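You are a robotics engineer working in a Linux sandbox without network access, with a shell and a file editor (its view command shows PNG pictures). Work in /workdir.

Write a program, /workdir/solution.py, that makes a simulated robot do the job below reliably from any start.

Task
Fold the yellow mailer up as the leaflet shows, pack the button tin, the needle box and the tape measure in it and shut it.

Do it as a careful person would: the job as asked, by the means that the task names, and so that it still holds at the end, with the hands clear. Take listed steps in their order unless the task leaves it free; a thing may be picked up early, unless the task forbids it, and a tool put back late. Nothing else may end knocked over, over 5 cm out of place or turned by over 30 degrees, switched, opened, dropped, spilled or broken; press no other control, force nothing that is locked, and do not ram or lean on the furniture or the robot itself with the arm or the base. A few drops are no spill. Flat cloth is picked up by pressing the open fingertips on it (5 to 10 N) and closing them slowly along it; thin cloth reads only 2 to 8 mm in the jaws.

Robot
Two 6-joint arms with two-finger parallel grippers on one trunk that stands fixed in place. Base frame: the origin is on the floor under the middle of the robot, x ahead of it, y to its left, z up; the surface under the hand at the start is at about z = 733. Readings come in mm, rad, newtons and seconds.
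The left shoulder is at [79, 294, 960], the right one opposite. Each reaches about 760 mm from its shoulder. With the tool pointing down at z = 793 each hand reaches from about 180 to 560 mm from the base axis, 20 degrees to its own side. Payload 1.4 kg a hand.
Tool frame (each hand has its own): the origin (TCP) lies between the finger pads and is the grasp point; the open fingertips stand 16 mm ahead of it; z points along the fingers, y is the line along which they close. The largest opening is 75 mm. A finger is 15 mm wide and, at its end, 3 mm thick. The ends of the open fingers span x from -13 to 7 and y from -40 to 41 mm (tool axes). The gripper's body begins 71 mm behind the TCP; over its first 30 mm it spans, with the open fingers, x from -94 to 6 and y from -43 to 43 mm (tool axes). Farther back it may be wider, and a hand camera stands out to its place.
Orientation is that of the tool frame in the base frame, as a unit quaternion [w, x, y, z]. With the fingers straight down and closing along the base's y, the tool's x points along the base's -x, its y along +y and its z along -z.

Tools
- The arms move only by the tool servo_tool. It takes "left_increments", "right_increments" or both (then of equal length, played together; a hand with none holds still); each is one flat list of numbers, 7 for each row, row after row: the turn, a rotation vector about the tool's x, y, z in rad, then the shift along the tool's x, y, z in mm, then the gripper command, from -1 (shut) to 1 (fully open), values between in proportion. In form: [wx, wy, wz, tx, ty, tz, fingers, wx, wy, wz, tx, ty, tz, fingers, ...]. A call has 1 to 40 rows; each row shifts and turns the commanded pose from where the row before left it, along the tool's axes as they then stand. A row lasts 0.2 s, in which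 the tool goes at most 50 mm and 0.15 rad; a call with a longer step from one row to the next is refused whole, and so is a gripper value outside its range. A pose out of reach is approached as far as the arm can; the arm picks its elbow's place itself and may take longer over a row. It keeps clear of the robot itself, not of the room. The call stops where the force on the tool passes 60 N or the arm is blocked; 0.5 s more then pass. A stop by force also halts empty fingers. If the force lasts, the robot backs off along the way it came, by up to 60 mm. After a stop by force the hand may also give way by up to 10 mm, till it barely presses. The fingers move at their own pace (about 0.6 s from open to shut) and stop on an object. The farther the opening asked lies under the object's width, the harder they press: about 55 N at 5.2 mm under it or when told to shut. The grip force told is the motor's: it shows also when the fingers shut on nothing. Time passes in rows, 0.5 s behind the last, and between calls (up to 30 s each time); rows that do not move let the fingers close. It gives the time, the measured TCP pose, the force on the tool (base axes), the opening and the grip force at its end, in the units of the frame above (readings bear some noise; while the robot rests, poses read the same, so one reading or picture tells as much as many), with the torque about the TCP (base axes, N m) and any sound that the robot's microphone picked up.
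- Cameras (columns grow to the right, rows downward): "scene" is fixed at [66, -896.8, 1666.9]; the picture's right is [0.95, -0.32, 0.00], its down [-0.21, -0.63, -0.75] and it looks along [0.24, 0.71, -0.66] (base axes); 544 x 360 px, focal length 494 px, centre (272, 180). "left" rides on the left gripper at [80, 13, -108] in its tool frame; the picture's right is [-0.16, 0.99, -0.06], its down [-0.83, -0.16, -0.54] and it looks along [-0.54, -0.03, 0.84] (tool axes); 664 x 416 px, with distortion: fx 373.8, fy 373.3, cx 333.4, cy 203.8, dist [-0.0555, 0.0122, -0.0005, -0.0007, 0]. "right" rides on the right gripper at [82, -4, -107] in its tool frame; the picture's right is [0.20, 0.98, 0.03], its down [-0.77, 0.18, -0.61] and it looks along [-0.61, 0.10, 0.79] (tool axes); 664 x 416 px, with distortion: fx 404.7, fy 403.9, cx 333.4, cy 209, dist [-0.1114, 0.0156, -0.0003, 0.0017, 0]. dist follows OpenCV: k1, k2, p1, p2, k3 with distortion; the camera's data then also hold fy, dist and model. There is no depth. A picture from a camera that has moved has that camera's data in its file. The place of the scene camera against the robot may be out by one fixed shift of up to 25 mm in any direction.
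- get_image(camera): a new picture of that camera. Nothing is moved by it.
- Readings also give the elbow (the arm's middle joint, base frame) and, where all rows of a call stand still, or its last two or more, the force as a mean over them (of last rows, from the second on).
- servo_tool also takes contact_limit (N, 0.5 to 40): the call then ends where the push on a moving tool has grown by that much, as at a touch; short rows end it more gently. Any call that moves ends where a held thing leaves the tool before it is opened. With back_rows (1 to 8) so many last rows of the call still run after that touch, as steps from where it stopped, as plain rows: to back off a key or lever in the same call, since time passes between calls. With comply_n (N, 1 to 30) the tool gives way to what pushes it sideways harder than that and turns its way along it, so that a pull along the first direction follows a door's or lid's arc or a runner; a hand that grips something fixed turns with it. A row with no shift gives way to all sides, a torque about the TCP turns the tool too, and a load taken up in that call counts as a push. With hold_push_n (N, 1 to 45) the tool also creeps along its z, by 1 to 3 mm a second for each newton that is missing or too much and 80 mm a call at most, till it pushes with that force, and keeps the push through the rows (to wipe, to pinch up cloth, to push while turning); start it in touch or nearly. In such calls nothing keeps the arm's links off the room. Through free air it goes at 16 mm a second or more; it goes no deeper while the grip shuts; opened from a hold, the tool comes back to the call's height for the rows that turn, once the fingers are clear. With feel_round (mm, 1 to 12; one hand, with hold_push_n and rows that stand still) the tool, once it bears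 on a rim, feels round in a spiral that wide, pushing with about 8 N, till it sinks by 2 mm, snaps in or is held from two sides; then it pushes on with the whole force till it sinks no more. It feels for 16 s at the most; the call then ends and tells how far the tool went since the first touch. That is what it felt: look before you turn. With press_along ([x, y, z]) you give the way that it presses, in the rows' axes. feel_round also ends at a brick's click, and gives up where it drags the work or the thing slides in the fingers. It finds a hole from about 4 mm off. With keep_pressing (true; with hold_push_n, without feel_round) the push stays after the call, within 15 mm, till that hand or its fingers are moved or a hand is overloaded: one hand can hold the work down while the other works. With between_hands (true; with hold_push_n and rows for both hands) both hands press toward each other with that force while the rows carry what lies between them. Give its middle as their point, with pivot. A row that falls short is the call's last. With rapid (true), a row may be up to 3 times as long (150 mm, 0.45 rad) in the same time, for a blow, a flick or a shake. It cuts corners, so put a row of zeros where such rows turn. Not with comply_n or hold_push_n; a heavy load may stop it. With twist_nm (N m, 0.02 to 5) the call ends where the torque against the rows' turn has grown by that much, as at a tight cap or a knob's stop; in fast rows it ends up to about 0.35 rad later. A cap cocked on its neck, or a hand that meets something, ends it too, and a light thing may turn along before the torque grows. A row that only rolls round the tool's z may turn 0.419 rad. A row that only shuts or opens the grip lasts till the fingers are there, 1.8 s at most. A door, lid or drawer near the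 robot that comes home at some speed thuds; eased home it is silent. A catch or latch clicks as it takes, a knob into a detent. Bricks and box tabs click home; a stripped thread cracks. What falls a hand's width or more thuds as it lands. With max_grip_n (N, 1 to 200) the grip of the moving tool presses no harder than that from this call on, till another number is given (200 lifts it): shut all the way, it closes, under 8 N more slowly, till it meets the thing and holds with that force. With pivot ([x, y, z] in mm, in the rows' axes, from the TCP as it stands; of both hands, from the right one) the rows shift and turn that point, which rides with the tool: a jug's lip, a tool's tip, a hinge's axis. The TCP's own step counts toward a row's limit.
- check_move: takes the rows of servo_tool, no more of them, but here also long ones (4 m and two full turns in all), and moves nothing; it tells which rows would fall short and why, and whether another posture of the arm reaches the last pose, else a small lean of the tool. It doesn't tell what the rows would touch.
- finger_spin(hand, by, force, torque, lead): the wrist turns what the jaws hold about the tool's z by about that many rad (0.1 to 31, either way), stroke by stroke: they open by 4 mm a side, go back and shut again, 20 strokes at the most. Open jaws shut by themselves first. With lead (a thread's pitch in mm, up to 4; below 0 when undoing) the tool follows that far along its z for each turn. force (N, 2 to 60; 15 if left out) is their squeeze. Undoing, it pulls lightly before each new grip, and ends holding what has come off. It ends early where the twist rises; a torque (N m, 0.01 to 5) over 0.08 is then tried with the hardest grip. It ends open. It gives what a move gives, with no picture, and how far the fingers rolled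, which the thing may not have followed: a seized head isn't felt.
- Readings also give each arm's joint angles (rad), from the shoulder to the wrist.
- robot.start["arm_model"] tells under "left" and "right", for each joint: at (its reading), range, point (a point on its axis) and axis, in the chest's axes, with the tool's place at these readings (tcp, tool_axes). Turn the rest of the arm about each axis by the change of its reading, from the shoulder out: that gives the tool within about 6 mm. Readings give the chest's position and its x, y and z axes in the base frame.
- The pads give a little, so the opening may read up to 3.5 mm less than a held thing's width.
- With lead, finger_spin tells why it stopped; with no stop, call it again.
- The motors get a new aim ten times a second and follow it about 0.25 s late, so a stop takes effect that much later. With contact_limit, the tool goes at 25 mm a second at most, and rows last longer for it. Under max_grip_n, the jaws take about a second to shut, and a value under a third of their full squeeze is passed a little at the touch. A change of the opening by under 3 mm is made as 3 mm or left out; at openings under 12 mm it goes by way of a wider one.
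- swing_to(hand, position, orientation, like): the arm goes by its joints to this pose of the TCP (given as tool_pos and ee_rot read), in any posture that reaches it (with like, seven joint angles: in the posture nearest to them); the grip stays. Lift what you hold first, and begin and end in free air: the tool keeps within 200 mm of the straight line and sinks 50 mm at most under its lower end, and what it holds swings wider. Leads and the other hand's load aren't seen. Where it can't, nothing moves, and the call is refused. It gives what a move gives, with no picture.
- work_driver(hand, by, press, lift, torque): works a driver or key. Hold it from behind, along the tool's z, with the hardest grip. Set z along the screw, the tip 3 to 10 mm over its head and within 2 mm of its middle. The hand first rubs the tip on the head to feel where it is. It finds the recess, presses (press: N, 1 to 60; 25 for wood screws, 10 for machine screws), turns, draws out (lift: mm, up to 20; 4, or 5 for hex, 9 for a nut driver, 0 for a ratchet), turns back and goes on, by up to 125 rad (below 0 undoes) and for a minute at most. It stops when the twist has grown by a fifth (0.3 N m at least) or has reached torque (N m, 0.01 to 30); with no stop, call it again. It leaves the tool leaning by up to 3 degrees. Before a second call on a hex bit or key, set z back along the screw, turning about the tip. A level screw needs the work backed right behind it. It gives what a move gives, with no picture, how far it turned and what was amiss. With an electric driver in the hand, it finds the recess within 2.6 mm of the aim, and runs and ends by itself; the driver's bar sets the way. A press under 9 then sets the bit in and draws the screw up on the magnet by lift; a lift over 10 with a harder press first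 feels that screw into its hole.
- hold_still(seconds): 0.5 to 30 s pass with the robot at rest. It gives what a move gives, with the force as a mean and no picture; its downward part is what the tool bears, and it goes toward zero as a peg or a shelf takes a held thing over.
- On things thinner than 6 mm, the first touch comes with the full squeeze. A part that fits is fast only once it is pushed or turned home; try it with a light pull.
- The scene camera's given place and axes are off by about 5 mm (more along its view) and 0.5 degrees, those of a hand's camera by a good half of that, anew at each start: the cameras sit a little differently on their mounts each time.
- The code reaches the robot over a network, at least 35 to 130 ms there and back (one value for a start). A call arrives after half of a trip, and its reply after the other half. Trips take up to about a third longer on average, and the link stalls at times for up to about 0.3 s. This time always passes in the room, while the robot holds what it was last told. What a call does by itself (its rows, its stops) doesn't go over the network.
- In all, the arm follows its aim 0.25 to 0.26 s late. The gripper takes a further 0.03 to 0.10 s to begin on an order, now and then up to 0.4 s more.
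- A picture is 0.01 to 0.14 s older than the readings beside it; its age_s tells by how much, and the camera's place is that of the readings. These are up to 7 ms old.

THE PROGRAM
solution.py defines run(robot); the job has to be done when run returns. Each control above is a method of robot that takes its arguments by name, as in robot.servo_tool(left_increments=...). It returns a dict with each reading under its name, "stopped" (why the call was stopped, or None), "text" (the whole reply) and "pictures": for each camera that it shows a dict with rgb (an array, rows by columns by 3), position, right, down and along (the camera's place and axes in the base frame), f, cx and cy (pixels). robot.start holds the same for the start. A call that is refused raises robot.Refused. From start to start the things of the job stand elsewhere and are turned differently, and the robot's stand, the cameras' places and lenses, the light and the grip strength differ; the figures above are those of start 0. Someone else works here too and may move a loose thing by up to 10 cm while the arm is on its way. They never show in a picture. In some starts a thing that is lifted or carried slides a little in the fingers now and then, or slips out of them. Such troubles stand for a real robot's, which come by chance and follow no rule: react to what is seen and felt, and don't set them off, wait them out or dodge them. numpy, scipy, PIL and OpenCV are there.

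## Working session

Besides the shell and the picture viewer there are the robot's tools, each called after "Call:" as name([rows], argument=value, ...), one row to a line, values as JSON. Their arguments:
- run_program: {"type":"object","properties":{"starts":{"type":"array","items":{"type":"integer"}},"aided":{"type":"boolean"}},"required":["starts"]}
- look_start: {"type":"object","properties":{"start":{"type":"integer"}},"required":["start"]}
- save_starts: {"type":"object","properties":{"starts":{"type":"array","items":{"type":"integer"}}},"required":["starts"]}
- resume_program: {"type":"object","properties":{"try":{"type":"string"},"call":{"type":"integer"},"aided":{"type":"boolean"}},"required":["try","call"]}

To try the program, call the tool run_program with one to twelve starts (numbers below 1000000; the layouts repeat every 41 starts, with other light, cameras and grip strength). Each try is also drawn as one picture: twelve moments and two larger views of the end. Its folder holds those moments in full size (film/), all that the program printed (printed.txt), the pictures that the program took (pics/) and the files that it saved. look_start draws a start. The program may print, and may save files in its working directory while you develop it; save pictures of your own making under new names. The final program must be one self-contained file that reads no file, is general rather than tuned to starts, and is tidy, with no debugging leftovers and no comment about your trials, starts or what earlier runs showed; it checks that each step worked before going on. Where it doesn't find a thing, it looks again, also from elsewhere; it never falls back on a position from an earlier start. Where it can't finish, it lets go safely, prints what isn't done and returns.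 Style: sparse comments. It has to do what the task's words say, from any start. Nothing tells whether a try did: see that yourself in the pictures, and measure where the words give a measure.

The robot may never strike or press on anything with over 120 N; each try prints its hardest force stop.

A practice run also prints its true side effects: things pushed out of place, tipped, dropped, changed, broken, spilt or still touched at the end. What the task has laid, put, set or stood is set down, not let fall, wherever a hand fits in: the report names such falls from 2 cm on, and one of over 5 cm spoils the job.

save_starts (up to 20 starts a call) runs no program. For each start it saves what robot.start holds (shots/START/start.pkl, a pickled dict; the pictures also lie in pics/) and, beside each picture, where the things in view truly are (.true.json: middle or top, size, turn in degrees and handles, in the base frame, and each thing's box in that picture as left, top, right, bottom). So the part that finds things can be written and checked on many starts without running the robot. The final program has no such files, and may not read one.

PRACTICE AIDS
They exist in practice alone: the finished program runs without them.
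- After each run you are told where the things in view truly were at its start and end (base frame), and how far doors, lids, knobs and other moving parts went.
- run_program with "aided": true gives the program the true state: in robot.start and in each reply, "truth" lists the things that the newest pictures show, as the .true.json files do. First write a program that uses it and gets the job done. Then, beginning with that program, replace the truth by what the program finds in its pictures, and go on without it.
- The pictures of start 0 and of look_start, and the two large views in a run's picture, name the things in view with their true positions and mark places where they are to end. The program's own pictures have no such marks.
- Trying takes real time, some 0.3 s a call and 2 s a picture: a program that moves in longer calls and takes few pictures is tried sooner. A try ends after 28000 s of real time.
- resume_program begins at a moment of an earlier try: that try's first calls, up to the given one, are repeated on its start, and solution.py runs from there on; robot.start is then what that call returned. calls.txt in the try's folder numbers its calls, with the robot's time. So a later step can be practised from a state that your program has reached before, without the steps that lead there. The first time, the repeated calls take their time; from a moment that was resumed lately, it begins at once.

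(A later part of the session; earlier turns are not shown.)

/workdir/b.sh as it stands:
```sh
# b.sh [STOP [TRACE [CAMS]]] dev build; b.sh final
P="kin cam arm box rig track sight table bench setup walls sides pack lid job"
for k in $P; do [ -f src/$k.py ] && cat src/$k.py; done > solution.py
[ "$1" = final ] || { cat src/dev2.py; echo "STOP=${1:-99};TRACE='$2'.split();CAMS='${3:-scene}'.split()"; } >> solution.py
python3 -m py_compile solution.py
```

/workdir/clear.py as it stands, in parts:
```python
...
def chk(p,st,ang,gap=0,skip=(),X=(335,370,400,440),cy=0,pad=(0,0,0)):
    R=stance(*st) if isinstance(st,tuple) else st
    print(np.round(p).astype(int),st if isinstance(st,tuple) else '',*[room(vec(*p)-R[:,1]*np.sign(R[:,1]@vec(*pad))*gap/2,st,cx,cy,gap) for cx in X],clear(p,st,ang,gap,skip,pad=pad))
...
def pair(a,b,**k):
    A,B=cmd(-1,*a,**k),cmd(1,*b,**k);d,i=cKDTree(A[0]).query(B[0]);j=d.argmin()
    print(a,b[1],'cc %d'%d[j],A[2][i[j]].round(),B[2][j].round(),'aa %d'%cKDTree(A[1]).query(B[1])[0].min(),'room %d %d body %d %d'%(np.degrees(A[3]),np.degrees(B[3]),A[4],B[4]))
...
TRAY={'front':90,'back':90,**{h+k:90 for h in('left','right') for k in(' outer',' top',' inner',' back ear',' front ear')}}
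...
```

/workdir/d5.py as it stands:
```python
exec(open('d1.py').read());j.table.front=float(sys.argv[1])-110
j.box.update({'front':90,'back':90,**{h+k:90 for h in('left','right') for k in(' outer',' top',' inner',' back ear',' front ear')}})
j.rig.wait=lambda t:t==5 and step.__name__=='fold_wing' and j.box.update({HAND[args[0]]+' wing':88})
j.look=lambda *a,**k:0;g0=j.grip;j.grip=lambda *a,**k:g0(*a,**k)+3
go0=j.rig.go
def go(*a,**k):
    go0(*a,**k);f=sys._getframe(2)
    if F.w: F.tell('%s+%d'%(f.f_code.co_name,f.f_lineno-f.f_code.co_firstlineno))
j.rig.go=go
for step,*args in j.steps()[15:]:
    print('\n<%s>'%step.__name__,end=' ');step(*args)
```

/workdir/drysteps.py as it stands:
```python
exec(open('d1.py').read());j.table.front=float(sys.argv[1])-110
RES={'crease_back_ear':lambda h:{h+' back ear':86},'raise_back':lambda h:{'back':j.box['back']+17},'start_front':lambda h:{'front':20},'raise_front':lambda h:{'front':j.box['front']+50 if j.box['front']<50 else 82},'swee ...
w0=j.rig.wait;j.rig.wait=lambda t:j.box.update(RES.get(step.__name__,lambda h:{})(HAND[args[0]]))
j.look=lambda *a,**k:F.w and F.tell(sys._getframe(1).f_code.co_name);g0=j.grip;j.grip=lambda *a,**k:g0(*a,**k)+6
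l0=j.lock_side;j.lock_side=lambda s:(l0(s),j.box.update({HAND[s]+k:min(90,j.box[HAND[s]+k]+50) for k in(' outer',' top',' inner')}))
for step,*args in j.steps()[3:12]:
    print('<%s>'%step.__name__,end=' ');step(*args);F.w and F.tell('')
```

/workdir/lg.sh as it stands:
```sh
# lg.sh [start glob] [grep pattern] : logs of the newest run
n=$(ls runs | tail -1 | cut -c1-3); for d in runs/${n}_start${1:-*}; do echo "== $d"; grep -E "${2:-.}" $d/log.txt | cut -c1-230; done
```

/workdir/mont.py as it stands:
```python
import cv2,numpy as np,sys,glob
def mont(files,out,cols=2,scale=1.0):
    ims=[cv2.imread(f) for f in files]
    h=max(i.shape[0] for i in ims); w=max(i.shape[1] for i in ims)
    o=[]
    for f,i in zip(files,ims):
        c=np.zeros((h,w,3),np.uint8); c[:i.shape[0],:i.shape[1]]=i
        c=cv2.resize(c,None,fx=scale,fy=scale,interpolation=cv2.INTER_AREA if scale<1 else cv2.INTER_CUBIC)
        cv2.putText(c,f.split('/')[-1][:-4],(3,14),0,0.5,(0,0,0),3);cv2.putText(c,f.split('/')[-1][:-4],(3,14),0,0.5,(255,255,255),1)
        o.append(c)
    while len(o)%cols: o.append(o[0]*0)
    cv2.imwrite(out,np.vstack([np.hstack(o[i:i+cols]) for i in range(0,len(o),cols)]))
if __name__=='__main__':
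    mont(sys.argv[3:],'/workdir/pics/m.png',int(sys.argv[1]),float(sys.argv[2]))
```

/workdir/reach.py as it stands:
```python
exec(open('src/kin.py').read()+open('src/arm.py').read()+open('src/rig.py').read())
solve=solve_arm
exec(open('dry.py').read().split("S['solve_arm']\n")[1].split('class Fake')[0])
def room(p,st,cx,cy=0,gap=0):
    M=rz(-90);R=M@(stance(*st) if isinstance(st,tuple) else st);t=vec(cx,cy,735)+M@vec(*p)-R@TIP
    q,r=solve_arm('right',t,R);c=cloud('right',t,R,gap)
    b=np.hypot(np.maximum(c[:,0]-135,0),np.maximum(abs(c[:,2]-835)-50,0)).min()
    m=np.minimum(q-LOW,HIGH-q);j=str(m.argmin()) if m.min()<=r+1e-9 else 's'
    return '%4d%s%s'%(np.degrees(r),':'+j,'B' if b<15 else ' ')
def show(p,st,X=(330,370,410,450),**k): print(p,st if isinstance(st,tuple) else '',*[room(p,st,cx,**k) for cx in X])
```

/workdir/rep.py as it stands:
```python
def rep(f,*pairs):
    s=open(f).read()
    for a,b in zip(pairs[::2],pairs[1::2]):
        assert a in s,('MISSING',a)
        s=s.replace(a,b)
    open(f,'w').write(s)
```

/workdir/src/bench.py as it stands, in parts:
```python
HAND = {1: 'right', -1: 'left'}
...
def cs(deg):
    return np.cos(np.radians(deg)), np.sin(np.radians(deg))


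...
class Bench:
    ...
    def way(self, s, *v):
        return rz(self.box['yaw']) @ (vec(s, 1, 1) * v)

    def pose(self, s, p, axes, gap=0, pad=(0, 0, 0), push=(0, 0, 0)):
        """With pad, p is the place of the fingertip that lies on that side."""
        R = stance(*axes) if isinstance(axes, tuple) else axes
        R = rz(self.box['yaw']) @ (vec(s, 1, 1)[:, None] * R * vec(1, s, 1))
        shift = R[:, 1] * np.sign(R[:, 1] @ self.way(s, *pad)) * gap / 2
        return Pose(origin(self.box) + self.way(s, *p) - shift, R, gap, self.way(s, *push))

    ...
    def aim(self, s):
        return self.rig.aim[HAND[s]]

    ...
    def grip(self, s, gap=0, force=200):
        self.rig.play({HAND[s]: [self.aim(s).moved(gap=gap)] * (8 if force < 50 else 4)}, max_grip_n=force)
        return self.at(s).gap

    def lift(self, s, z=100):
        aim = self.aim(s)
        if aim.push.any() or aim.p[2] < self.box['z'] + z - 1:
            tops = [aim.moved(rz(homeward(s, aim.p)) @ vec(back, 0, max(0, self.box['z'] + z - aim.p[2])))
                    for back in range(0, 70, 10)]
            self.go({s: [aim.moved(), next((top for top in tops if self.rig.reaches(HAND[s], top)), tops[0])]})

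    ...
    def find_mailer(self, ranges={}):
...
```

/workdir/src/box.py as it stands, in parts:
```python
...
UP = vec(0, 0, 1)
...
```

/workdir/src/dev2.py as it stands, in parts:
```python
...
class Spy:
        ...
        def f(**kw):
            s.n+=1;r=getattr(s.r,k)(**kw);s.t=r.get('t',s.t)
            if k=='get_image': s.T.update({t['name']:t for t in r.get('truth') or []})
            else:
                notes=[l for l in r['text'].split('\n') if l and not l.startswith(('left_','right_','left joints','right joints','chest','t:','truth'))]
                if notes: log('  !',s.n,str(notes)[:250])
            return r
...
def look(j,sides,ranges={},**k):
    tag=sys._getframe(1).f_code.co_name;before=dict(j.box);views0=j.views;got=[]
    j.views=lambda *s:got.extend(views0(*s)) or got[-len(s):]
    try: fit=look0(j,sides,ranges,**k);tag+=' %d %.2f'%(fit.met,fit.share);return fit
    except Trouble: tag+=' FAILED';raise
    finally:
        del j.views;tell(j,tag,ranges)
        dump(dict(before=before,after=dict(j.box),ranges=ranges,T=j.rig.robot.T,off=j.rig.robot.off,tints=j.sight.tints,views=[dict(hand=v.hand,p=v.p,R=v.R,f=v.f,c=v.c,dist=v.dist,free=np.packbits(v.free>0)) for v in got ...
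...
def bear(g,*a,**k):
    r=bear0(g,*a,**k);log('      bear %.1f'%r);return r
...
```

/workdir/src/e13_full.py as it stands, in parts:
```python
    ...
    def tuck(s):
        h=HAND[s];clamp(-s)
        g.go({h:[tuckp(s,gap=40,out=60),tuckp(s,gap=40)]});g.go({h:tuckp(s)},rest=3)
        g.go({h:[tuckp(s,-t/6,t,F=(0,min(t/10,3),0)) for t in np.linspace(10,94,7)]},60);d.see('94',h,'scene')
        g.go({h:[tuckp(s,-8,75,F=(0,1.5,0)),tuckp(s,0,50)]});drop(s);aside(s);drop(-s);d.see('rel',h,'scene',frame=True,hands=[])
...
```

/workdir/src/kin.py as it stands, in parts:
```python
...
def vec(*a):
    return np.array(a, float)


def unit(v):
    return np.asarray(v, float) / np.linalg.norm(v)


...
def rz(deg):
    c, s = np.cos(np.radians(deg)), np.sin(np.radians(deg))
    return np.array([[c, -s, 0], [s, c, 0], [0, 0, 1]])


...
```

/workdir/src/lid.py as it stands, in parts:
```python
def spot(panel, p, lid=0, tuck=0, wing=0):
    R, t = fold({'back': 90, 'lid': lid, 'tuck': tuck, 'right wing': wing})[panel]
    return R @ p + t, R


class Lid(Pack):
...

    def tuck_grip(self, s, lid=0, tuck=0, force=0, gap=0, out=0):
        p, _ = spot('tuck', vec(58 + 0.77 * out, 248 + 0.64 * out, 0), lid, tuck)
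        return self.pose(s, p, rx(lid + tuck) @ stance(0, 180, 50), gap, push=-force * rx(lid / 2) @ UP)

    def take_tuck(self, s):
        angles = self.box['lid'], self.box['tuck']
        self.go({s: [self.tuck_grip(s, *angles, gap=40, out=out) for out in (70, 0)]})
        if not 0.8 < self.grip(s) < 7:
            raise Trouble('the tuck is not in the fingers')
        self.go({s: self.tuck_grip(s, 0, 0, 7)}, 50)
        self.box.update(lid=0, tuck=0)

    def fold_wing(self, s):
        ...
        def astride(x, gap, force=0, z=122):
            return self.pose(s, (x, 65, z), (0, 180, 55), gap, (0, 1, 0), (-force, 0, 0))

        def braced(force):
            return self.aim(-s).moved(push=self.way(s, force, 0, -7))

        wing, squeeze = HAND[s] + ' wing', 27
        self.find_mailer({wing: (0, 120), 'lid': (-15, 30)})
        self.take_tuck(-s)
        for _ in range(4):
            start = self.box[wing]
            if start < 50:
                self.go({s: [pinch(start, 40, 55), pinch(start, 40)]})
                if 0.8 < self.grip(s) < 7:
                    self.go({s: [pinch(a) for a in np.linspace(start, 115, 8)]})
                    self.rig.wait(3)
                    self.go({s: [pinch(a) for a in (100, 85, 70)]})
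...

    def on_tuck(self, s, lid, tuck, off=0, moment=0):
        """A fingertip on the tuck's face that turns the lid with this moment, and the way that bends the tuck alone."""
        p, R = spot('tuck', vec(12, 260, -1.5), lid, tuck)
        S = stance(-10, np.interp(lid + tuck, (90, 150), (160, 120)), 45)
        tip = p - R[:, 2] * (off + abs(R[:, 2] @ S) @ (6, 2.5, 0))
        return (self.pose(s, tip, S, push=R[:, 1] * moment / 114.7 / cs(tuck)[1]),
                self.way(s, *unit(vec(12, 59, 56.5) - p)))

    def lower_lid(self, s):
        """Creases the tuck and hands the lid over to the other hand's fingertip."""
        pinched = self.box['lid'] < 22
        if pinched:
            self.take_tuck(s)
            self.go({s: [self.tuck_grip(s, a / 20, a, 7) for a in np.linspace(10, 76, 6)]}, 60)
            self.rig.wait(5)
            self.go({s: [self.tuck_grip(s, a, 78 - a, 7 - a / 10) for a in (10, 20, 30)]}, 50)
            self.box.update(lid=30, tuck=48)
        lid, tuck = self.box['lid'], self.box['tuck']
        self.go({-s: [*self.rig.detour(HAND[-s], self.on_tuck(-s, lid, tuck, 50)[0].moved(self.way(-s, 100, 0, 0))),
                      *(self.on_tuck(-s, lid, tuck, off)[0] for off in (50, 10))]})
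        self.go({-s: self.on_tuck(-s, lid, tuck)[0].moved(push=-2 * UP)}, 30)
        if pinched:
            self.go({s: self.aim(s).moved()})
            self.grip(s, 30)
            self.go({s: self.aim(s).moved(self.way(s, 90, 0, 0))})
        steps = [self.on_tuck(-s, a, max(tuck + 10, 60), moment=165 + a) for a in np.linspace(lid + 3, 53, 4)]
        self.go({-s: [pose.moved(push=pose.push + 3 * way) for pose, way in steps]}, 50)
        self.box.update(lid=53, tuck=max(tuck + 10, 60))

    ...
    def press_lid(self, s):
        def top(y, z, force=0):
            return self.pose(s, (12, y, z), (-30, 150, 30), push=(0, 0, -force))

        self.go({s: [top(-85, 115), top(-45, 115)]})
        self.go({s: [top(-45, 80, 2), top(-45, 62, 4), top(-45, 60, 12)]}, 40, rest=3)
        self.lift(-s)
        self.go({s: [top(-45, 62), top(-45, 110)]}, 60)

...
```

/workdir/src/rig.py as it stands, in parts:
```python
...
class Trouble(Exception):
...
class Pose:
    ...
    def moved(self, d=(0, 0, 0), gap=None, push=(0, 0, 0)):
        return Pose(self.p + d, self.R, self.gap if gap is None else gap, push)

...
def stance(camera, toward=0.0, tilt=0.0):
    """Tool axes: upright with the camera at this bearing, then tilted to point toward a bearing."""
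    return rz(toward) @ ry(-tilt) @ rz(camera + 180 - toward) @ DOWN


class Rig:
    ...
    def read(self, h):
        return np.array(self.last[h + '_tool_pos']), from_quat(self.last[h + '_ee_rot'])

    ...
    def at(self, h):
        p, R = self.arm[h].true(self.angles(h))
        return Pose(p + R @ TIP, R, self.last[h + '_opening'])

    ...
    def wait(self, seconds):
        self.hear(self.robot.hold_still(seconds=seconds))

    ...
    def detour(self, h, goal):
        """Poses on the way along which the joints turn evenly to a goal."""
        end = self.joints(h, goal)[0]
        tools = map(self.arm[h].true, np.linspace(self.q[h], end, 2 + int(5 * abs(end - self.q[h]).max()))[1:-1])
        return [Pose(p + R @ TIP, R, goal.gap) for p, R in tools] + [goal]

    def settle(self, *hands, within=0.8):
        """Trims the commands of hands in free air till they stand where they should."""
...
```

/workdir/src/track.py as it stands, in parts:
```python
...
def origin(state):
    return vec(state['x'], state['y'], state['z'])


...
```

```bash
cd /workdir && python3 - <<'E'
from rep import rep
rep('src/lid.py',"def tuck_grip(self, s, lid=0, tuck=0, force=0, gap=0, out=0):","def tuck_grip(self, s, tilt, lid, tuck, force=0, gap=0, out=0):",
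"stance(0, 180, 50), gap, push=-force","stance(0, 180, tilt), gap, push=-force",
"""    def take_tuck(self, s):
        angles = self.box['lid'], self.box['tuck']
        self.go({s: [self.tuck_grip(s, *angles, gap=40, out=out) for out in (70, 0)]})
""","""    def take_tuck(self, s, tilt):
        self.go({s: [self.tuck_grip(s, tilt, self.box['lid'], self.box['tuck'], 0, 40, out) for out in (70, 0)]})
""","self.tuck_grip(s, 0, 0, 7)","self.tuck_grip(s, tilt, 0, 0, 7)","self.take_tuck(-s)","self.take_tuck(-s, 53)",
"""            self.take_tuck(s)
            self.go({s: [self.tuck_grip(s, a / 20, a, 7) for a in np.linspace(10, 76, 6)]}, 60)
""","""            self.take_tuck(s, 32)
            self.go({s: [self.tuck_grip(s, 32, 0, a, 7) for a in np.linspace(10, 77, 6)]}, 60)
""","self.tuck_grip(s, a, 78 - a, 7 - a / 10) for a in (10, 20, 30)","self.tuck_grip(s, 32, a, 72 - a, 7 - a / 10) for a in (5, 18, 30)","lid=30, tuck=48","lid=30, tuck=42")
E
sh b.sh; for x in 385 405 430; do python3 dry.py $x "$(cat d5.py)" 2>&1 | tail -4; done
```

```text
  File "/workdir/dry.py", line 45, in command
    o=cmd(g,h,pose);QS[h].append((o.p,o.R,g.q[h]));return o
  File "<string>", line 327, in command
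Trouble: the right hand cannot reach [ 368. -148.  897.]

<fold_wing> 
<fold_wing> 
<shut> lower_lid+16 {'rroom': 0.03}; press_lid+5 {'cc': 31}; press_lid+7 {'cc': 20}; park+3 {'cc': 22}; end ; 

<fold_wing> 
<fold_wing> 
<shut> press_lid+5 {'cc': 31}; lift+5 {'cc': 35}; press_lid+7 {'cc': 19}; park+3 {'cc': 28}; end ; 
```

```bash
cd /workdir && python3 - <<'E'
from rep import rep
rep('src/lid.py',"self.way(s, 90, 0, 0)","self.way(s, 55, 0, 0)",
"        self.lift(-s)\n","        self.go({-s: [self.aim(-s).moved(), self.aim(-s).moved(self.way(-s, 100, 0, 60))]})\n")
E
sh b.sh 16; for x in 385 405 430; do python3 dry.py $x "$(cat d5.py)" 2>&1 | tail -1; done
```

```text
<shut> lower_lid+16 {'rroom': 0.04}; press_lid+5 {'cc': 31}; end ; 
<shut> press_lid+5 {'cc': 31}; end ; 
<shut> press_lid+5 {'cc': 31}; press_lid+6 {'cc': 35}; end ; 
```

Call:
resume_program(try="080_start7", call=734, aided=true)

```text
start 7: the program ran to its end; ended at 1215 s after 48 calls; force stops 0; side effects: none; picture: runs/081_start7/film.png
truly, at the start (base frame, mm): yellow mailer middle [553.0, -67.0, 728.0], turned 76.0 degrees; button tin middle [671.0, -401.0, 738.0], turned -22.0 degrees; yellow mailer inside top [549.0, -66.0, 729.0], turned 76.0 degrees; needle box middle [584.0, 292.0, 736.0], turned -95.0 degrees; tape measure middle [413.0, 263.0, 736.0], turned -35.0 degrees; yellow mailer right lid wing middle [411.0, 79.0, 728.0], turned to 0.0 degrees (shut 90.0, open 0.0); yellow mailer tuck flap middle [308.0, -5.0, 728.0], turned to -0.0 degrees (shut 90.0, open 0.0); yellow mailer lid middle [386.0, -25.0, 728.0], turned to -0.0 degrees (shut 90.0, open 0.0); yellow mailer right back ear middle [500.0, 71.0, 728.0], turned to 0.0 degrees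 (shut 90.0, open 0.0); yellow mailer back wall middle [469.0, -46.0, 728.0], turned to -0.0 degrees (shut 90.0, open 0.0); yellow mailer left lid wing middle [359.0, -128.0, 728.0], turned to 0.0 degrees (shut 90.0, open 0.0); yellow mailer right wall top middle [591.0, 85.0, 728.0], turned to 0.0 degrees (shut 90.0, open 0.0); yellow mailer right outer wall middle [584.0, 55.0, 728.0], turned to -0.0 degrees (shut 90.0, open 0.0); yellow mailer right inner wall middle [599.0, 115.0, 728.0], turned to 0.0 degrees (shut 90.0, open 0.0); yellow mailer left inner wall middle [507.0, -248.0, 728.0], turned to 0.0 degrees (shut 90.0, open 0.0); yellow mailer left back ear middle [441.0, -163.0, 728.0], turned to 0.0 degrees (shut 90.0, open 0.0)
truly, at the end (base frame, mm): yellow mailer middle [414.0, -7.0, 728.0], turned -88.0 degrees; button tin middle [444.0, -49.0, 741.0], turned 95.0 degrees; yellow mailer inside top [418.0, -6.0, 729.0], turned -88.0 degrees; needle box middle [413.0, 4.0, 739.0], turned 2.0 degrees; tape measure middle [431.0, 48.0, 739.0], turned -114.0 degrees; yellow mailer tuck flap middle [476.0, -4.0, 922.0], turned to 0.1 degrees (shut 90.0, open 0.0); yellow mailer right lid wing middle [457.0, -93.0, 842.0], turned to 88.0 degrees (shut 90.0, open 0.0); yellow mailer left lid wing middle [451.0, 83.0, 842.0], turned to 86.8 degrees (shut 90.0, open 0.0); yellow mailer left wall top middle [410.0, 89.0, 783.0], turned to 94.0 degrees (shut 90.0, open 0.0); yellow mailer lid middle [474.0, -4.0, 840.0], turned to -1.2 degrees (shut 90.0, open 0.0); yellow mailer left outer wall middle [410.0, 92.0, 756.0], turned to 89.5 degrees (shut 90.0, open 0.0); yellow mailer left inner wall middle [410.0, 85.0, 755.0], turned to 85.3 degrees (shut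 90.0, open 0.0); yellow mailer right wall top middle [417.0, -102.0, 783.0], turned to 92.2 degrees (shut 90.0, open 0.0); yellow mailer right outer wall middle [417.0, -105.0, 756.0], turned to 89.5 degrees (shut 90.0, open 0.0); yellow mailer right inner wall middle [417.0, -98.0, 756.0], turned to 87.0 degrees (shut 90.0, open 0.0); yellow mailer front wall middle [354.0, -9.0, 755.0], turned to 89.5 degrees (shut 90.0, open 0.0)
truly, parts that move: yellow mailer right lid wing turns from 90 (shut) to 0 (open) degrees: 0 at the start, -0.3 to 150.7 on the way, 88 at the end; yellow mailer tuck flap turns from 90 (shut) to 0 (open) degrees: -0 at the start, -1.2 to 1.5 on the way, 0.1 at the end; yellow mailer lid turns from 90 (shut) to 0 (open) degrees: -0 at the start, -1.6 to 0.7 on the way, -1.2 at the end; yellow mailer right back ear turns from 90 (shut) to 0 (open) degrees: 0 at the start, 0 to 0 on the way, 0 at the end; yellow mailer back wall turns from 90 (shut) to 0 (open) degrees: -0 at the start, -0 to 89.9 on the way, 89.8 at the end; yellow mailer left lid wing turns from 90 (shut) to 0 (open) degrees: 0 at the start, -2 to 148.3 on the way, 86.8 at the end; yellow mailer right wall top turns from 90 (shut) to 0 (open) degrees: 0 at the start, 0 to 92.3 on the way, 92.2 at the end; yellow mailer right outer wall turns from 90 (shut) to 0 (open) degrees: -0 at the start, -0 to 89.5 on the way, 89.5 at the end
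```

```bash
cd /workdir && sh lg.sh
```

```text
== runs/081_start7
resumed /workdir/ck2/7_392.7_33.5_845.0_319.1_-373.3_894.3_1096.2.pkl [ 392.8   33.3  845.2  318.7 -373.5  894.4 1096.2]
 738 1101s find_mailer 802 0.76: lid=-1~-1 RW=-0~1 box(405,-2,-88) err(2,1,0) r e(-1,4,1) P(0,0,0) g75
 755 1150s fold_wing 422 0.81: RW=88~91 box(403,-2,-87) err(2,2,0) l e(-1,-2,-2) P(0,0,-7) g2
 758 1155s fold_wing: box(403,-2,-87) err(2,2,0)
CK 15 fold_wing 1 call 758
 762 1160s find_mailer 805 0.76: lid=-0~1 LW=0~-2 box(404,-3,-87) err(3,1,0)
 779 1209s fold_wing 415 0.87: LW=87~82 box(402,-6,-87) err(1,-3,0) r e(3,3,-3) P(0,0,-7) g2
 782 1214s fold_wing: box(402,-6,-87) err(1,-3,0) r e(-1,2,3) P(0,0,0) g30
CK 16 fold_wing -1 call 782
real 247s
```

```bash
cd /workdir; sh b.sh 99 "lower_lid tuck_in press_lid" "left right scene"
```

```text
(no output)
```

Call:
resume_program(try="081_start7", call=782, aided=true)

```text
start 7: the program ran to its end; ended at 1304 s after 101 calls; force stops 0; side effects: none; picture: runs/082_start7/film.png
truly, at the start (base frame, mm): yellow mailer middle [553.0, -67.0, 728.0], turned 76.0 degrees; button tin middle [671.0, -401.0, 738.0], turned -22.0 degrees; yellow mailer inside top [549.0, -66.0, 729.0], turned 76.0 degrees; needle box middle [584.0, 292.0, 736.0], turned -95.0 degrees; tape measure middle [413.0, 263.0, 736.0], turned -35.0 degrees; yellow mailer right lid wing middle [411.0, 79.0, 728.0], turned to 0.0 degrees (shut 90.0, open 0.0); yellow mailer tuck flap middle [308.0, -5.0, 728.0], turned to -0.0 degrees (shut 90.0, open 0.0); yellow mailer lid middle [386.0, -25.0, 728.0], turned to -0.0 degrees (shut 90.0, open 0.0); yellow mailer right back ear middle [500.0, 71.0, 728.0], turned to 0.0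 degrees (shut 90.0, open 0.0); yellow mailer back wall middle [469.0, -46.0, 728.0], turned to -0.0 degrees (shut 90.0, open 0.0); yellow mailer left lid wing middle [359.0, -128.0, 728.0], turned to 0.0 degrees (shut 90.0, open 0.0); yellow mailer right wall top middle [591.0, 85.0, 728.0], turned to 0.0 degrees (shut 90.0, open 0.0); yellow mailer right outer wall middle [584.0, 55.0, 728.0], turned to -0.0 degrees (shut 90.0, open 0.0); yellow mailer right inner wall middle [599.0, 115.0, 728.0], turned to 0.0 degrees (shut 90.0, open 0.0); yellow mailer left inner wall middle [507.0, -248.0, 728.0], turned to 0.0 degrees (shut 90.0, open 0.0); yellow mailer left back ear middle [441.0, -163.0, 728.0], turned to 0.0 degrees (shut 90.0, open 0.0)
truly, at the end (base frame, mm): yellow mailer middle [416.0, -5.0, 728.0], turned -90.0 degrees; button tin middle [444.0, -49.0, 741.0], turned 94.0 degrees; yellow mailer inside top [420.0, -5.0, 729.0], turned -90.0 degrees; needle box middle [414.0, 5.0, 739.0], turned 0.0 degrees; tape measure middle [433.0, 49.0, 739.0], turned -116.0 degrees; yellow mailer left lid wing middle [414.0, 83.0, 799.0], turned to 87.8 degrees (shut 90.0, open 0.0); yellow mailer right lid wing middle [413.0, -93.0, 799.0], turned to 88.0 degrees (shut 90.0, open 0.0); yellow mailer left wall top middle [416.0, 90.0, 783.0], turned to 93.9 degrees (shut 90.0, open 0.0); yellow mailer right wall top middle [416.0, -100.0, 783.0], turned to 92.2 degrees (shut 90.0, open 0.0); yellow mailer right front ear middle [383.0, -100.0, 754.0], turned to 89.5 degrees (shut 90.0, open 0.0); yellow mailer left outer wall middle [416.0, 94.0, 756.0], turned to 89.5 degrees (shut 90.0, open 0.0); yellow mailer right outer wall middle [416.0, -103.0, 756.0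], turned to 89.5 degrees (shut 90.0, open 0.0); yellow mailer left inner wall middle [416.0, 87.0, 755.0], turned to 85.3 degrees (shut 90.0, open 0.0); yellow mailer right inner wall middle [416.0, -96.0, 756.0], turned to 87.1 degrees (shut 90.0, open 0.0); yellow mailer tuck flap middle [355.0, -5.0, 846.0], turned to 34.9 degrees (shut 90.0, open 0.0); yellow mailer lid middle [426.0, -5.0, 815.0], turned to 55.1 degrees (shut 90.0, open 0.0)
truly, parts that move: yellow mailer right lid wing turns from 90 (shut) to 0 (open) degrees: 0 at the start, -0.3 to 150.7 on the way, 88 at the end; yellow mailer tuck flap turns from 90 (shut) to 0 (open) degrees: -0 at the start, -1.2 to 75.5 on the way, 34.9 at the end; yellow mailer lid turns from 90 (shut) to 0 (open) degrees: -0 at the start, -1.8 to 86.9 on the way, 55.1 at the end; yellow mailer right back ear turns from 90 (shut) to 0 (open) degrees: 0 at the start, 0 to 89.5 on the way, 89.5 at the end; yellow mailer back wall turns from 90 (shut) to 0 (open) degrees: -0 at the start, -0 to 91.4 on the way, 91.1 at the end; yellow mailer left lid wing turns from 90 (shut) to 0 (open) degrees: 0 at the start, -2 to 148.3 on the way, 87.8 at the end; yellow mailer right wall top turns from 90 (shut) to 0 (open) degrees: 0 at the start, 0 to 92.3 on the way, 92.2 at the end; yellow mailer right outer wall turns from 90 (shut) to 0 (open) degrees: -0 at the start, -0 to 89.5 on the way, 89.5 at the end
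```

```bash
cd /workdir && sh lg.sh
```

```text
== runs/082_start7
resumed /workdir/ck2/7_341.8_170.2_893.6_480.8_-120.5_959.8_1214.7.pkl [ 341.7  170.2  893.6  480.6 -120.4  959.9 1214.7]
 786 1219s find_mailer 870 0.82: lid=-2~-3 tuck=0~1 box(407,-3,-87) err(2,1,0)
 793 1232s   lower_lid+5: lid=4 tuck=75 box(407,-3,-87) err(2,1,0) tilt2 r e(1,-1,0) P(0,0,-7) g2
 798 1240s   lower_lid+7: lid=24 tuck=47 box(407,-3,-87) err(4,0,0) r e(1,4,3) P(0,1,-4) g2
 802 1245s   lower_lid+10: box(407,-3,-87) err(4,0,0) r e(1,4,3) P(0,1,-4) g2 l e(3,-2,-3) P(0,0,0) g0
 806 1246s   lower_lid+12: box(407,-3,-87) err(4,0,0) r e(1,3,2) P(0,1,-4) g2 l e(4,5,2) P(0,0,-2) g0
 810 1247s   lower_lid+14: box(407,-3,-87) err(5,0,0) l e(3,4,2) P(0,0,-2) g0
 815 1250s   lower_lid+16: box(407,-3,-87) err(5,0,0) l e(4,4,2) P(0,0,-2) g0
 819 1253s   lower_lid+18: lid=55 tuck=49 box(407,-3,-87) err(5,0,0) l e(0,1,2) P(0,1,-2) g0
 823 1257s   tuck_in+4: box(407,-3,-87) err(5,0,0) l e(0,1,2) P(0,1,-2) g0
 831 1262s   tuck_in+6: box(407,-3,-87) err(5,0,0) r e(9,1,-5) P(0,-3,-8) g0 l e(0,1,1) P(0,1,-2) g0
      bear 0.0
 846 1272s   tuck_in+9: lid=69 tuck=42 box(407,-3,-87) err(2,-2,2) r e(9,1,-5) P(0,-3,-8) g0 l e(-1,5,2) P(0,0,-1) g0
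      bear 0.0
 858 1281s   tuck_in+11: lid=86 tuck=39 LW=89 box(407,-3,-87) err(2,-2,2) r e(12,0,-2) P(0,-3,-22) g0 l e(7,8,14) P(0,0,-1) g0
 862 1283s   tuck_in+12: f=90 box(407,-3,-87) err(2,-2,2) r e(12,0,-2) P(0,-3,-22) g0
 866 1285s   press_lid+4: box(407,-3,-87) err(2,-2,2) r e(12,0,-2) P(0,-3,-22) g0
 870 1289s   press_lid+5: tuck=30 box(407,-3,-87) err(2,-2,2) r e(12,0,-2) P(0,-3,-22) g0 l e(-7,-12,4) P(0,0,-12) g0
 874 1292s   press_lid+6: box(407,-3,-87) err(2,-2,2) l e(-7,-12,4) P(0,0,-12) g0
 878 1294s   press_lid+7: lid=62 tuck=34 box(407,-3,-87) err(0,-1,2)
 882 1299s find_mailer 921 0.91: lid=55~55 tuck=35~34 box(409,-2,-89) err(3,0,0)
 883 1303s shut: box(409,-2,-89) err(3,0,0)
CK 17 shut 1 call 883
real 179s
```

```bash
cd /workdir && cat > pv.py <<'E'
# pv.py RUN cols scale call... : pictures taken at these calls -> pics/m.png
import sys,glob
from mont import mont
run=sorted(glob.glob(f'runs/{sys.argv[1]}*'))[0]
calls=[int(l.split()[0]) for l in open(run+'/calls.txt') if 'get_image' in l];pics=sorted(glob.glob(run+'/pics/*.png'),key=lambda f:int(f.split('/')[-1].split('_')[0]))
of=dict(zip(calls[::-1],pics[::-1]));mont([of[int(n)] for n in sys.argv[4:]],'pics/m.png',int(sys.argv[2]),float(sys.argv[3]))
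E
python3 pv.py 082 3 .65 804 805 806 817 818 819 829 830 831 844 845 846
```

```text
(no output)
```

View /workdir/pics/m.png

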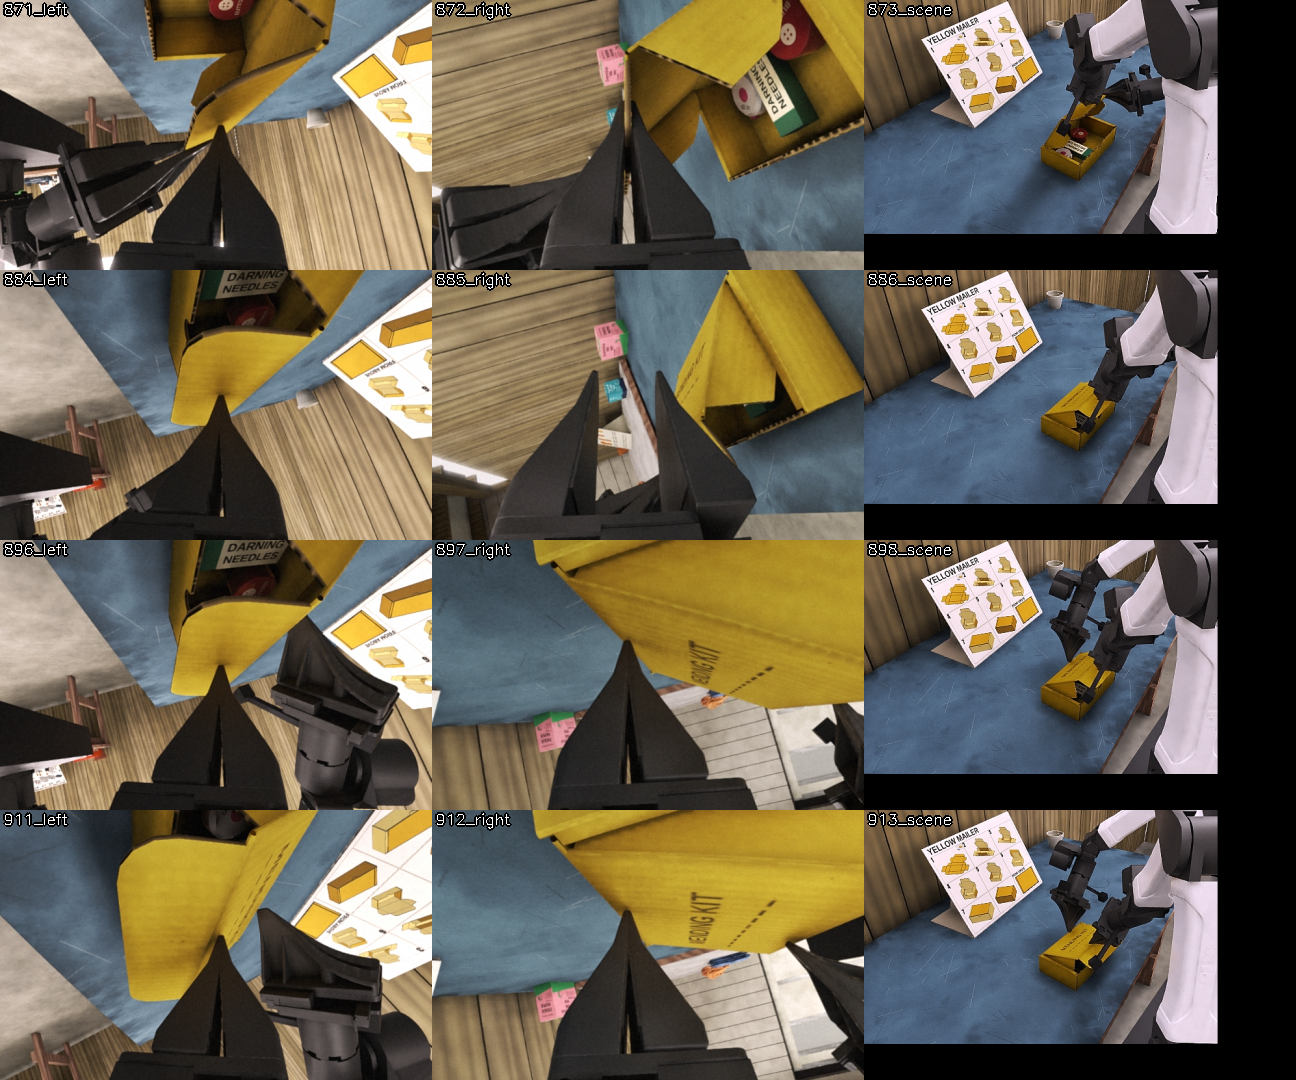

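```bash
cd /workdir && python3 - <<'E'
s=open('src/lid.py').read()
s=s[:s.index("    def on_tuck(")]+'''    def on_tuck(self, s, lid, tuck, r=39, off=0, moment=0):
        """A fingertip on the tuck's face that turns the lid with this moment, and the way that bends the tuck alone."""
        p, R = spot('tuck', vec(4, 228.7 + r, -1.5), lid, tuck)
        S = stance(-10, np.interp(lid + tuck, (90, 150), (160, 120)), 45)
        tip = p - R[:, 2] * (off + abs(R[:, 2] @ S) @ (6, 2.5, 0))
        return (self.pose(s, tip, S, push=R[:, 1] * moment / 114.7 / cs(tuck)[1]),
                self.way(s, *unit(vec(4, 59, 56.5) - p)))

    def flaps(self, *sides):
        self.look(sides, {k: (self.box[k] - 35, self.box[k] + 20) for k in ('lid', 'tuck')})
        return vec(self.box['lid'], self.box['tuck'])

    def catch_lid(self, s):
        """Starts the creases of lid and tuck, and sets the other hand's fingertip on the tuck."""
        pinched = self.box['lid'] < 22 and self.box['tuck'] < 48
        if pinched:
            self.take_tuck(s, 32)
            self.go({s: [self.tuck_grip(s, 32, 0, a, 7) for a in np.linspace(10, 77, 6)]}, 60)
            self.rig.wait(6)
            self.go({s: [self.tuck_grip(s, 32, a, 72 - a, 7 - a / 10) for a in (5, 15, 25)]}, 50)
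            self.box.update(lid=22, tuck=50)
        above = self.on_tuck(-s, self.box['lid'], self.box['tuck'], off=35)[0]
        self.go({-s: [*self.rig.detour(HAND[-s], above.moved(self.way(-s, 100, 0, 15))), above]})
        angles = self.flaps(-s)
        self.go({-s: self.on_tuck(-s, *angles, off=5)[0]}, 60)
        self.rig.settle(HAND[-s])
        self.go({-s: self.on_tuck(-s, *angles)[0].moved(push=-1.5 * UP)}, 30)
        if pinched:
            self.go({s: self.aim(s).moved()})
            self.grip(s, 30)
            self.go({s: self.aim(s).moved(self.way(s, 55, 0, 0))})

    def drive(self, s, lid, tuck, moment, force):
        """Steers lid and tuck to these angles by the fingertip on the tuck; gives the force that it takes."""
        for tries in range(4):
            angles = self.flaps(s)
            crease, R = spot('tuck', vec(0, 228.7, 0), *angles)
            r = ((self.at(s).p - origin(self.box)) @ rz(self.box['yaw']) - crease) @ R[:, 1]
            if tries and (abs(angles - (lid, tuck)) < vec(3, 4) + 1.5 * tries).all():
                return force
            if not 24 < r < 52:
                break
            shift = self.at(s).p - self.on_tuck(s, *angles, r)[0].p
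            count = 2 + int(np.linalg.norm((angles - (lid, tuck)) / (5, 8)))
            steps = [self.on_tuck(s, *a, r, 0, moment) for a in np.linspace(angles, (lid, tuck), count)[1:]]
            force = self.rig.bear(HAND[s], [(pose.moved(shift, push=pose.push), way) for pose, way in steps], force, 9, 40)
            self.box.update(lid=lid, tuck=tuck)
        raise Trouble('the tuck does not follow the fingertip')

    def tuck_in(self, s):
        """One hand steers the tuck behind the front wall; this one, by the lid's hinge, keeps the mailer in place."""
        def heel(lid, off=0, push=(0, 0, 0)):
            return self.pose(s, spot('lid', vec(6, 134, -5 - off), lid)[0], (-20, 180, 42), push=push)

        force = self.drive(-s, max(24, self.box['lid'] + 4), 98, 150, 2)
        force = self.drive(-s, max(50, self.box['lid']), 86, 215, force - 1)
        lid = self.box['lid']
        self.go({s: [heel(lid, 30).moved(self.way(s, 140, 0, 30)), heel(lid, 30), heel(lid, 6)]})
        self.rig.settle(HAND[s])
        self.go({s: heel(lid, 0, (0, -3, -6))}, 30)
        force = self.drive(-s, lid + 3, 112, 80, force)
        self.drive(-s, 73, 112, 120, force)
        self.go({s: heel(76, 0, (0, -3, -20))}, 30, rest=2)
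        self.go({-s: [self.at(-s).moved(gap=0), self.at(-s).moved(-30 * self.at(-s).R[:, 2], 0)]}, 30)

    def press_lid(self, s):
        def top(y, z, force=0):
            return self.pose(s, (20, y, z), (-30, 150, 30), push=(0, 0, -force))

        self.go({s: [top(-85, 115), top(-42, 115)]})
        self.go({s: [top(-42, 80, 2), top(-42, 62, 4), top(-42, 60, 12)]}, 40, rest=3)
        self.go({-s: [self.aim(-s).moved(), self.aim(-s).moved(self.way(-s, 100, 0, 60))]})
        self.go({s: [top(-42, 62), top(-42, 110)]}, 60)

    def shut(self, s):
        flaps = {'lid': (-10, 96), 'tuck': (0, 110)}
        self.find_mailer(flaps)
        self.catch_lid(s)
        self.tuck_in(s)
        self.press_lid(-s)
        self.box.update(lid=90, tuck=90)
        self.find_mailer(flaps)
'''
open('src/lid.py','w').write(s)
E
sh b.sh 99 "tuck_in press_lid" "left scene"; for x in 385 405 430; do python3 dry.py $x "$(cat d5.py)" 2>&1 | tail -1; done
```

```text
<shut> catch_lid+18 {'rroom': 0.07}; drive+13 {'cc': 33}; drive+13 {'cc': 32}; drive+13 {'cc': 31}; drive+13 {'cc': 27}; drive+13 {'cc': 27}; drive+13 {'cc': 27}; tuck_in+8 {'cc': 27}; press_lid+5 {'cc': 24}; press_lid+6 {'ca': 10}; end ; 
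<shut> drive+13 {'cc': 32}; drive+13 {'cc': 32}; drive+13 {'cc': 31}; drive+13 {'cc': 27}; drive+13 {'cc': 26}; drive+13 {'cc': 27}; tuck_in+8 {'cc': 27}; press_lid+5 {'cc': 24}; press_lid+6 {'cc': 34, 'ca': 11}; end ; 
<shut> drive+13 {'cc': 32}; drive+13 {'cc': 30}; drive+13 {'cc': 31}; drive+13 {'cc': 27}; drive+13 {'cc': 26}; drive+13 {'cc': 27}; tuck_in+8 {'cc': 27}; press_lid+5 {'cc': 25}; press_lid+6 {'cc': 33, 'ca': 11}; end ; 
```

```bash
cd /workdir && python3 - <<'E'
exec(open('clear.py').read())
a=((4,-53,55),(-10,120,45),(0,6,-2));a2=((20,-42,60),(-30,150,30),(0,0,-12));a3=((20,-42,60),(0,150,38),(0,0,-12))
p=spot('lid',vec(6,134,-5),76)[0]
A={**TRAY,'lid':53,'tuck':90,'right wing':88,'left wing':88}
for st in ((-20,180,50),(-40,180,45),(-40,180,52),(-54,180,50),(-30,190,48)):
    b=(p,st,(0,-3,-20))
    for k in (a,a3): pair(k,b,cx=405)
    chk(spot('lid',vec(6,134,-5),53)[0],st,A,skip=('lid',),X=(385,405,430))
E
```

```text
((4, -53, 55), (-10, 120, 45), (0, 6, -2)) (-20, 180, 50) cc 40 [-29.   9.  -9.] [-94.  43. -71.] aa 76 room 41 43 body 90 192
((20, -42, 60), (0, 150, 38), (0, 0, -12)) (-20, 180, 50) cc 72 [-94.  43. -71.] [-94.  43. -71.] aa 62 room 41 43 body 120 192
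[ 6 46 73] (-20, 180, 50)   44:4    43:4    43:4  {'lid/fin': 6}
((4, -53, 55), (-10, 120, 45), (0, 6, -2)) (-40, 180, 45) cc 55 [-20.   6.   1.] [-51.  43. -71.] aa 75 room 41 47 body 90 181
((20, -42, 60), (0, 150, 38), (0, 0, -12)) (-40, 180, 45) cc 91 [-92.  25. -49.] [-37.  43. -71.] aa 63 room 41 47 body 120 181
[ 6 46 73] (-40, 180, 45)   48:4    47:4    42:s  {}
((4, -53, 55), (-10, 120, 45), (0, 6, -2)) (-40, 180, 52) cc 64 [-20.   6.   1.] [-51.  43. -71.] aa 77 room 41 41 body 90 176
((20, -42, 60), (0, 150, 38), (0, 0, -12)) (-40, 180, 52) cc 99 [-92.  25. -49.] [-37.  43. -71.] aa 71 room 41 41 body 120 176
[ 6 46 73] (-40, 180, 52)   41:4    41:4    40:4  {'lid/fin': 8}
((4, -53, 55), (-10, 120, 45), (0, 6, -2)) (-54, 180, 50) cc 70 [-20.  -0.   1.] [-23.  43. -71.] aa 82 room 41 42 body 90 171
((20, -42, 60), (0, 150, 38), (0, 0, -12)) (-54, 180, 50) cc 102 [-92.  25. -49.] [ -8.  43. -71.] aa 69 room 41 42 body 120 171
[ 6 46 73] (-54, 180, 50)   43:4    42:4    42:4  {'lid/fin': 7}
((4, -53, 55), (-10, 120, 45), (0, 6, -2)) (-30, 190, 48) cc 64 [-20.   6.   1.] [-51.  43. -71.] aa 86 room 41 41 body 90 218
((20, -42, 60), (0, 150, 38), (0, 0, -12)) (-30, 190, 48) cc 101 [-94.  43. -71.] [-65.  43. -71.] aa 77 room 41 41 body 120 218
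[ 6 46 73] (-30, 190, 48)   41:4    41:s    27:s  {}
```

```bash
cd /workdir && sed -i 's/(-20, 180, 42)/(-40, 180, 47)/; s/(-30, 150, 30)/(-10, 150, 36)/' src/lid.py && sh b.sh 99 "tuck_in press_lid" "left scene"; for x in 385 405 430; do python3 dry.py $x "$(cat d5.py)" 2>&1 | tail -1; done
```

```text
<shut> catch_lid+18 {'rroom': 0.07}; drive+13 {'cc': 33}; drive+13 {'cc': 32}; drive+13 {'cc': 31}; drive+13 {'cc': 27}; drive+13 {'cc': 27}; drive+13 {'cc': 27}; tuck_in+8 {'cc': 25}; end ; 
<shut> drive+13 {'cc': 32}; drive+13 {'cc': 32}; drive+13 {'cc': 31}; drive+13 {'cc': 27}; drive+13 {'cc': 26}; drive+13 {'cc': 27}; tuck_in+8 {'cc': 25}; end ; 
<shut> drive+13 {'cc': 32}; drive+13 {'cc': 30}; drive+13 {'cc': 31}; drive+13 {'cc': 27}; drive+13 {'cc': 26}; drive+13 {'cc': 27}; tuck_in+8 {'cc': 25}; end ; 
```

Call:
resume_program(try="081_start7", call=782, aided=true)

```text
start 7: the program ran to its end; ended at 1267 s after 38 calls; force stops 0; side effects: mk box flap is still touched; picture: runs/083_start7/film.png
truly, at the start (base frame, mm): yellow mailer middle [553.0, -67.0, 728.0], turned 76.0 degrees; button tin middle [671.0, -401.0, 738.0], turned -22.0 degrees; yellow mailer inside top [549.0, -66.0, 729.0], turned 76.0 degrees; needle box middle [584.0, 292.0, 736.0], turned -95.0 degrees; tape measure middle [413.0, 263.0, 736.0], turned -35.0 degrees; yellow mailer right lid wing middle [411.0, 79.0, 728.0], turned to 0.0 degrees (shut 90.0, open 0.0); yellow mailer tuck flap middle [308.0, -5.0, 728.0], turned to -0.0 degrees (shut 90.0, open 0.0); yellow mailer lid middle [386.0, -25.0, 728.0], turned to -0.0 degrees (shut 90.0, open 0.0); yellow mailer right back ear middle [500.0, 71.0, 728.0], turned to 0.0 degrees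 (shut 90.0, open 0.0); yellow mailer back wall middle [469.0, -46.0, 728.0], turned to -0.0 degrees (shut 90.0, open 0.0); yellow mailer left lid wing middle [359.0, -128.0, 728.0], turned to 0.0 degrees (shut 90.0, open 0.0); yellow mailer right wall top middle [591.0, 85.0, 728.0], turned to 0.0 degrees (shut 90.0, open 0.0); yellow mailer right outer wall middle [584.0, 55.0, 728.0], turned to -0.0 degrees (shut 90.0, open 0.0); yellow mailer right inner wall middle [599.0, 115.0, 728.0], turned to 0.0 degrees (shut 90.0, open 0.0); yellow mailer left inner wall middle [507.0, -248.0, 728.0], turned to 0.0 degrees (shut 90.0, open 0.0); yellow mailer left back ear middle [441.0, -163.0, 728.0], turned to 0.0 degrees (shut 90.0, open 0.0)
truly, at the end (base frame, mm): yellow mailer middle [421.0, -4.0, 728.0], turned -91.0 degrees; button tin middle [448.0, -48.0, 741.0], turned 93.0 degrees; yellow mailer inside top [425.0, -4.0, 729.0], turned -91.0 degrees; needle box middle [419.0, 6.0, 739.0], turned 0.0 degrees; tape measure middle [438.0, 49.0, 739.0], turned -116.0 degrees; yellow mailer tuck flap middle [368.0, -3.0, 845.0], turned to 62.8 degrees (shut 90.0, open 0.0); yellow mailer lid middle [434.0, -4.0, 819.0], turned to 50.5 degrees (shut 90.0, open 0.0); yellow mailer right lid wing middle [420.0, -92.0, 804.0], turned to 88.0 degrees (shut 90.0, open 0.0); yellow mailer left lid wing middle [421.0, 84.0, 804.0], turned to 87.6 degrees (shut 90.0, open 0.0); yellow mailer front wall middle [362.0, -3.0, 755.0], turned to 89.6 degrees (shut 90.0, open 0.0); yellow mailer right wall top middle [420.0, -99.0, 783.0], turned to 92.2 degrees (shut 90.0, open 0.0); yellow mailer left wall top middle [422.0, 91.0, 783.0], turned to 93.9 degrees (shut 90.0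, open 0.0); yellow mailer left front ear middle [389.0, 91.0, 754.0], turned to 89.5 degrees (shut 90.0, open 0.0); yellow mailer left inner wall middle [422.0, 87.0, 755.0], turned to 85.3 degrees (shut 90.0, open 0.0); yellow mailer right outer wall middle [420.0, -102.0, 756.0], turned to 89.5 degrees (shut 90.0, open 0.0); yellow mailer left outer wall middle [422.0, 95.0, 756.0], turned to 89.5 degrees (shut 90.0, open 0.0)
truly, parts that move: yellow mailer right lid wing turns from 90 (shut) to 0 (open) degrees: 0 at the start, 0 to 88 on the way, 88 at the end; yellow mailer tuck flap turns from 90 (shut) to 0 (open) degrees: -0 at the start, -0 to 76.3 on the way, 62.8 at the end; yellow mailer lid turns from 90 (shut) to 0 (open) degrees: -0 at the start, -1.8 to 50.5 on the way, 50.5 at the end; yellow mailer right back ear turns from 90 (shut) to 0 (open) degrees: 0 at the start, 0 to 89.5 on the way, 89.5 at the end; yellow mailer back wall turns from 90 (shut) to 0 (open) degrees: -0 at the start, -0 to 91.4 on the way, 91.4 at the end; yellow mailer left lid wing turns from 90 (shut) to 0 (open) degrees: 0 at the start, 0 to 87.6 on the way, 87.6 at the end; yellow mailer right wall top turns from 90 (shut) to 0 (open) degrees: 0 at the start, 0 to 92.2 on the way, 92.2 at the end; yellow mailer right outer wall turns from 90 (shut) to 0 (open) degrees: -0 at the start, -0 to 89.5 on the way, 89.5 at the end
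```

```bash
cd /workdir && sh lg.sh
```

```text
== runs/083_start7
resumed /workdir/ck2/7_341.8_170.2_893.6_480.8_-120.5_959.8_1214.7.pkl [ 341.7  170.2  893.6  480.6 -120.4  959.9 1214.7]
 786 1219s find_mailer 857 0.81: lid=-2~-3 tuck=0~0 box(407,-3,-87) err(2,1,0)
 795 1245s flaps 129 0.96: lid=20~19 tuck=51~51 box(399,-5,-88) err(-4,-2,-1) r e(0,2,2) P(0,1,-4) g2
 806 1256s flaps 221 0.88: lid=19~19 tuck=52~52 box(403,-4,-88) err(-1,-1,-1) r e(-3,2,-1) P(0,0,0) g30 l e(-3,0,-3) P(0,0,-2) g0
      bear 8.2
 817 1265s flaps FAILED: lid=50~24 tuck=63~98 box(403,-4,-88) err(-9,-3,2) r e(-3,2,-1) P(0,0,0) g30 l e(-8,-12,-16) P(0,5,-7) g0
olution.py", line 1664, in tuck_in
    force = self.drive(-s, max(24, self.box['lid'] + 4), 98, 150, 2)
  File "solution.py", line 1645, in drive
    angles = self.flaps(s)
  File "solution.py", line 1619, in flaps
    self.look(sides, {k: (self.box[k] - 35, self.box[k] + 20) for k in ('lid', 'tuck')})
    ~~~~~~~~~^^^^^^^^^^^^^^^^^^^^^^^^^^^^^^^^^^^^^^^^^^^^^^^^^^^^^^^^^^^^^^^^^^^^^^^^^^^
  File "solution.py", line 1751, in look
    try: fit=look0(j,sides,ranges,**k);tag+=' %d %.2f'%(fit.met,fit.share);return fit
             ~~~~~^^^^^^^^^^^^^^^^^^^^
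  File "solution.py", line 963, in look
    raise Trouble('the mailer is not as expected')
<run_path>.Trouble: the mailer is not as expected
 820 1265s end: box(403,-4,-88) err(-9,-3,2) r e(-3,2,-1) P(0,0,0) g30 l e(-8,-12,-16) P(0,5,-7) g0
real 93s
```

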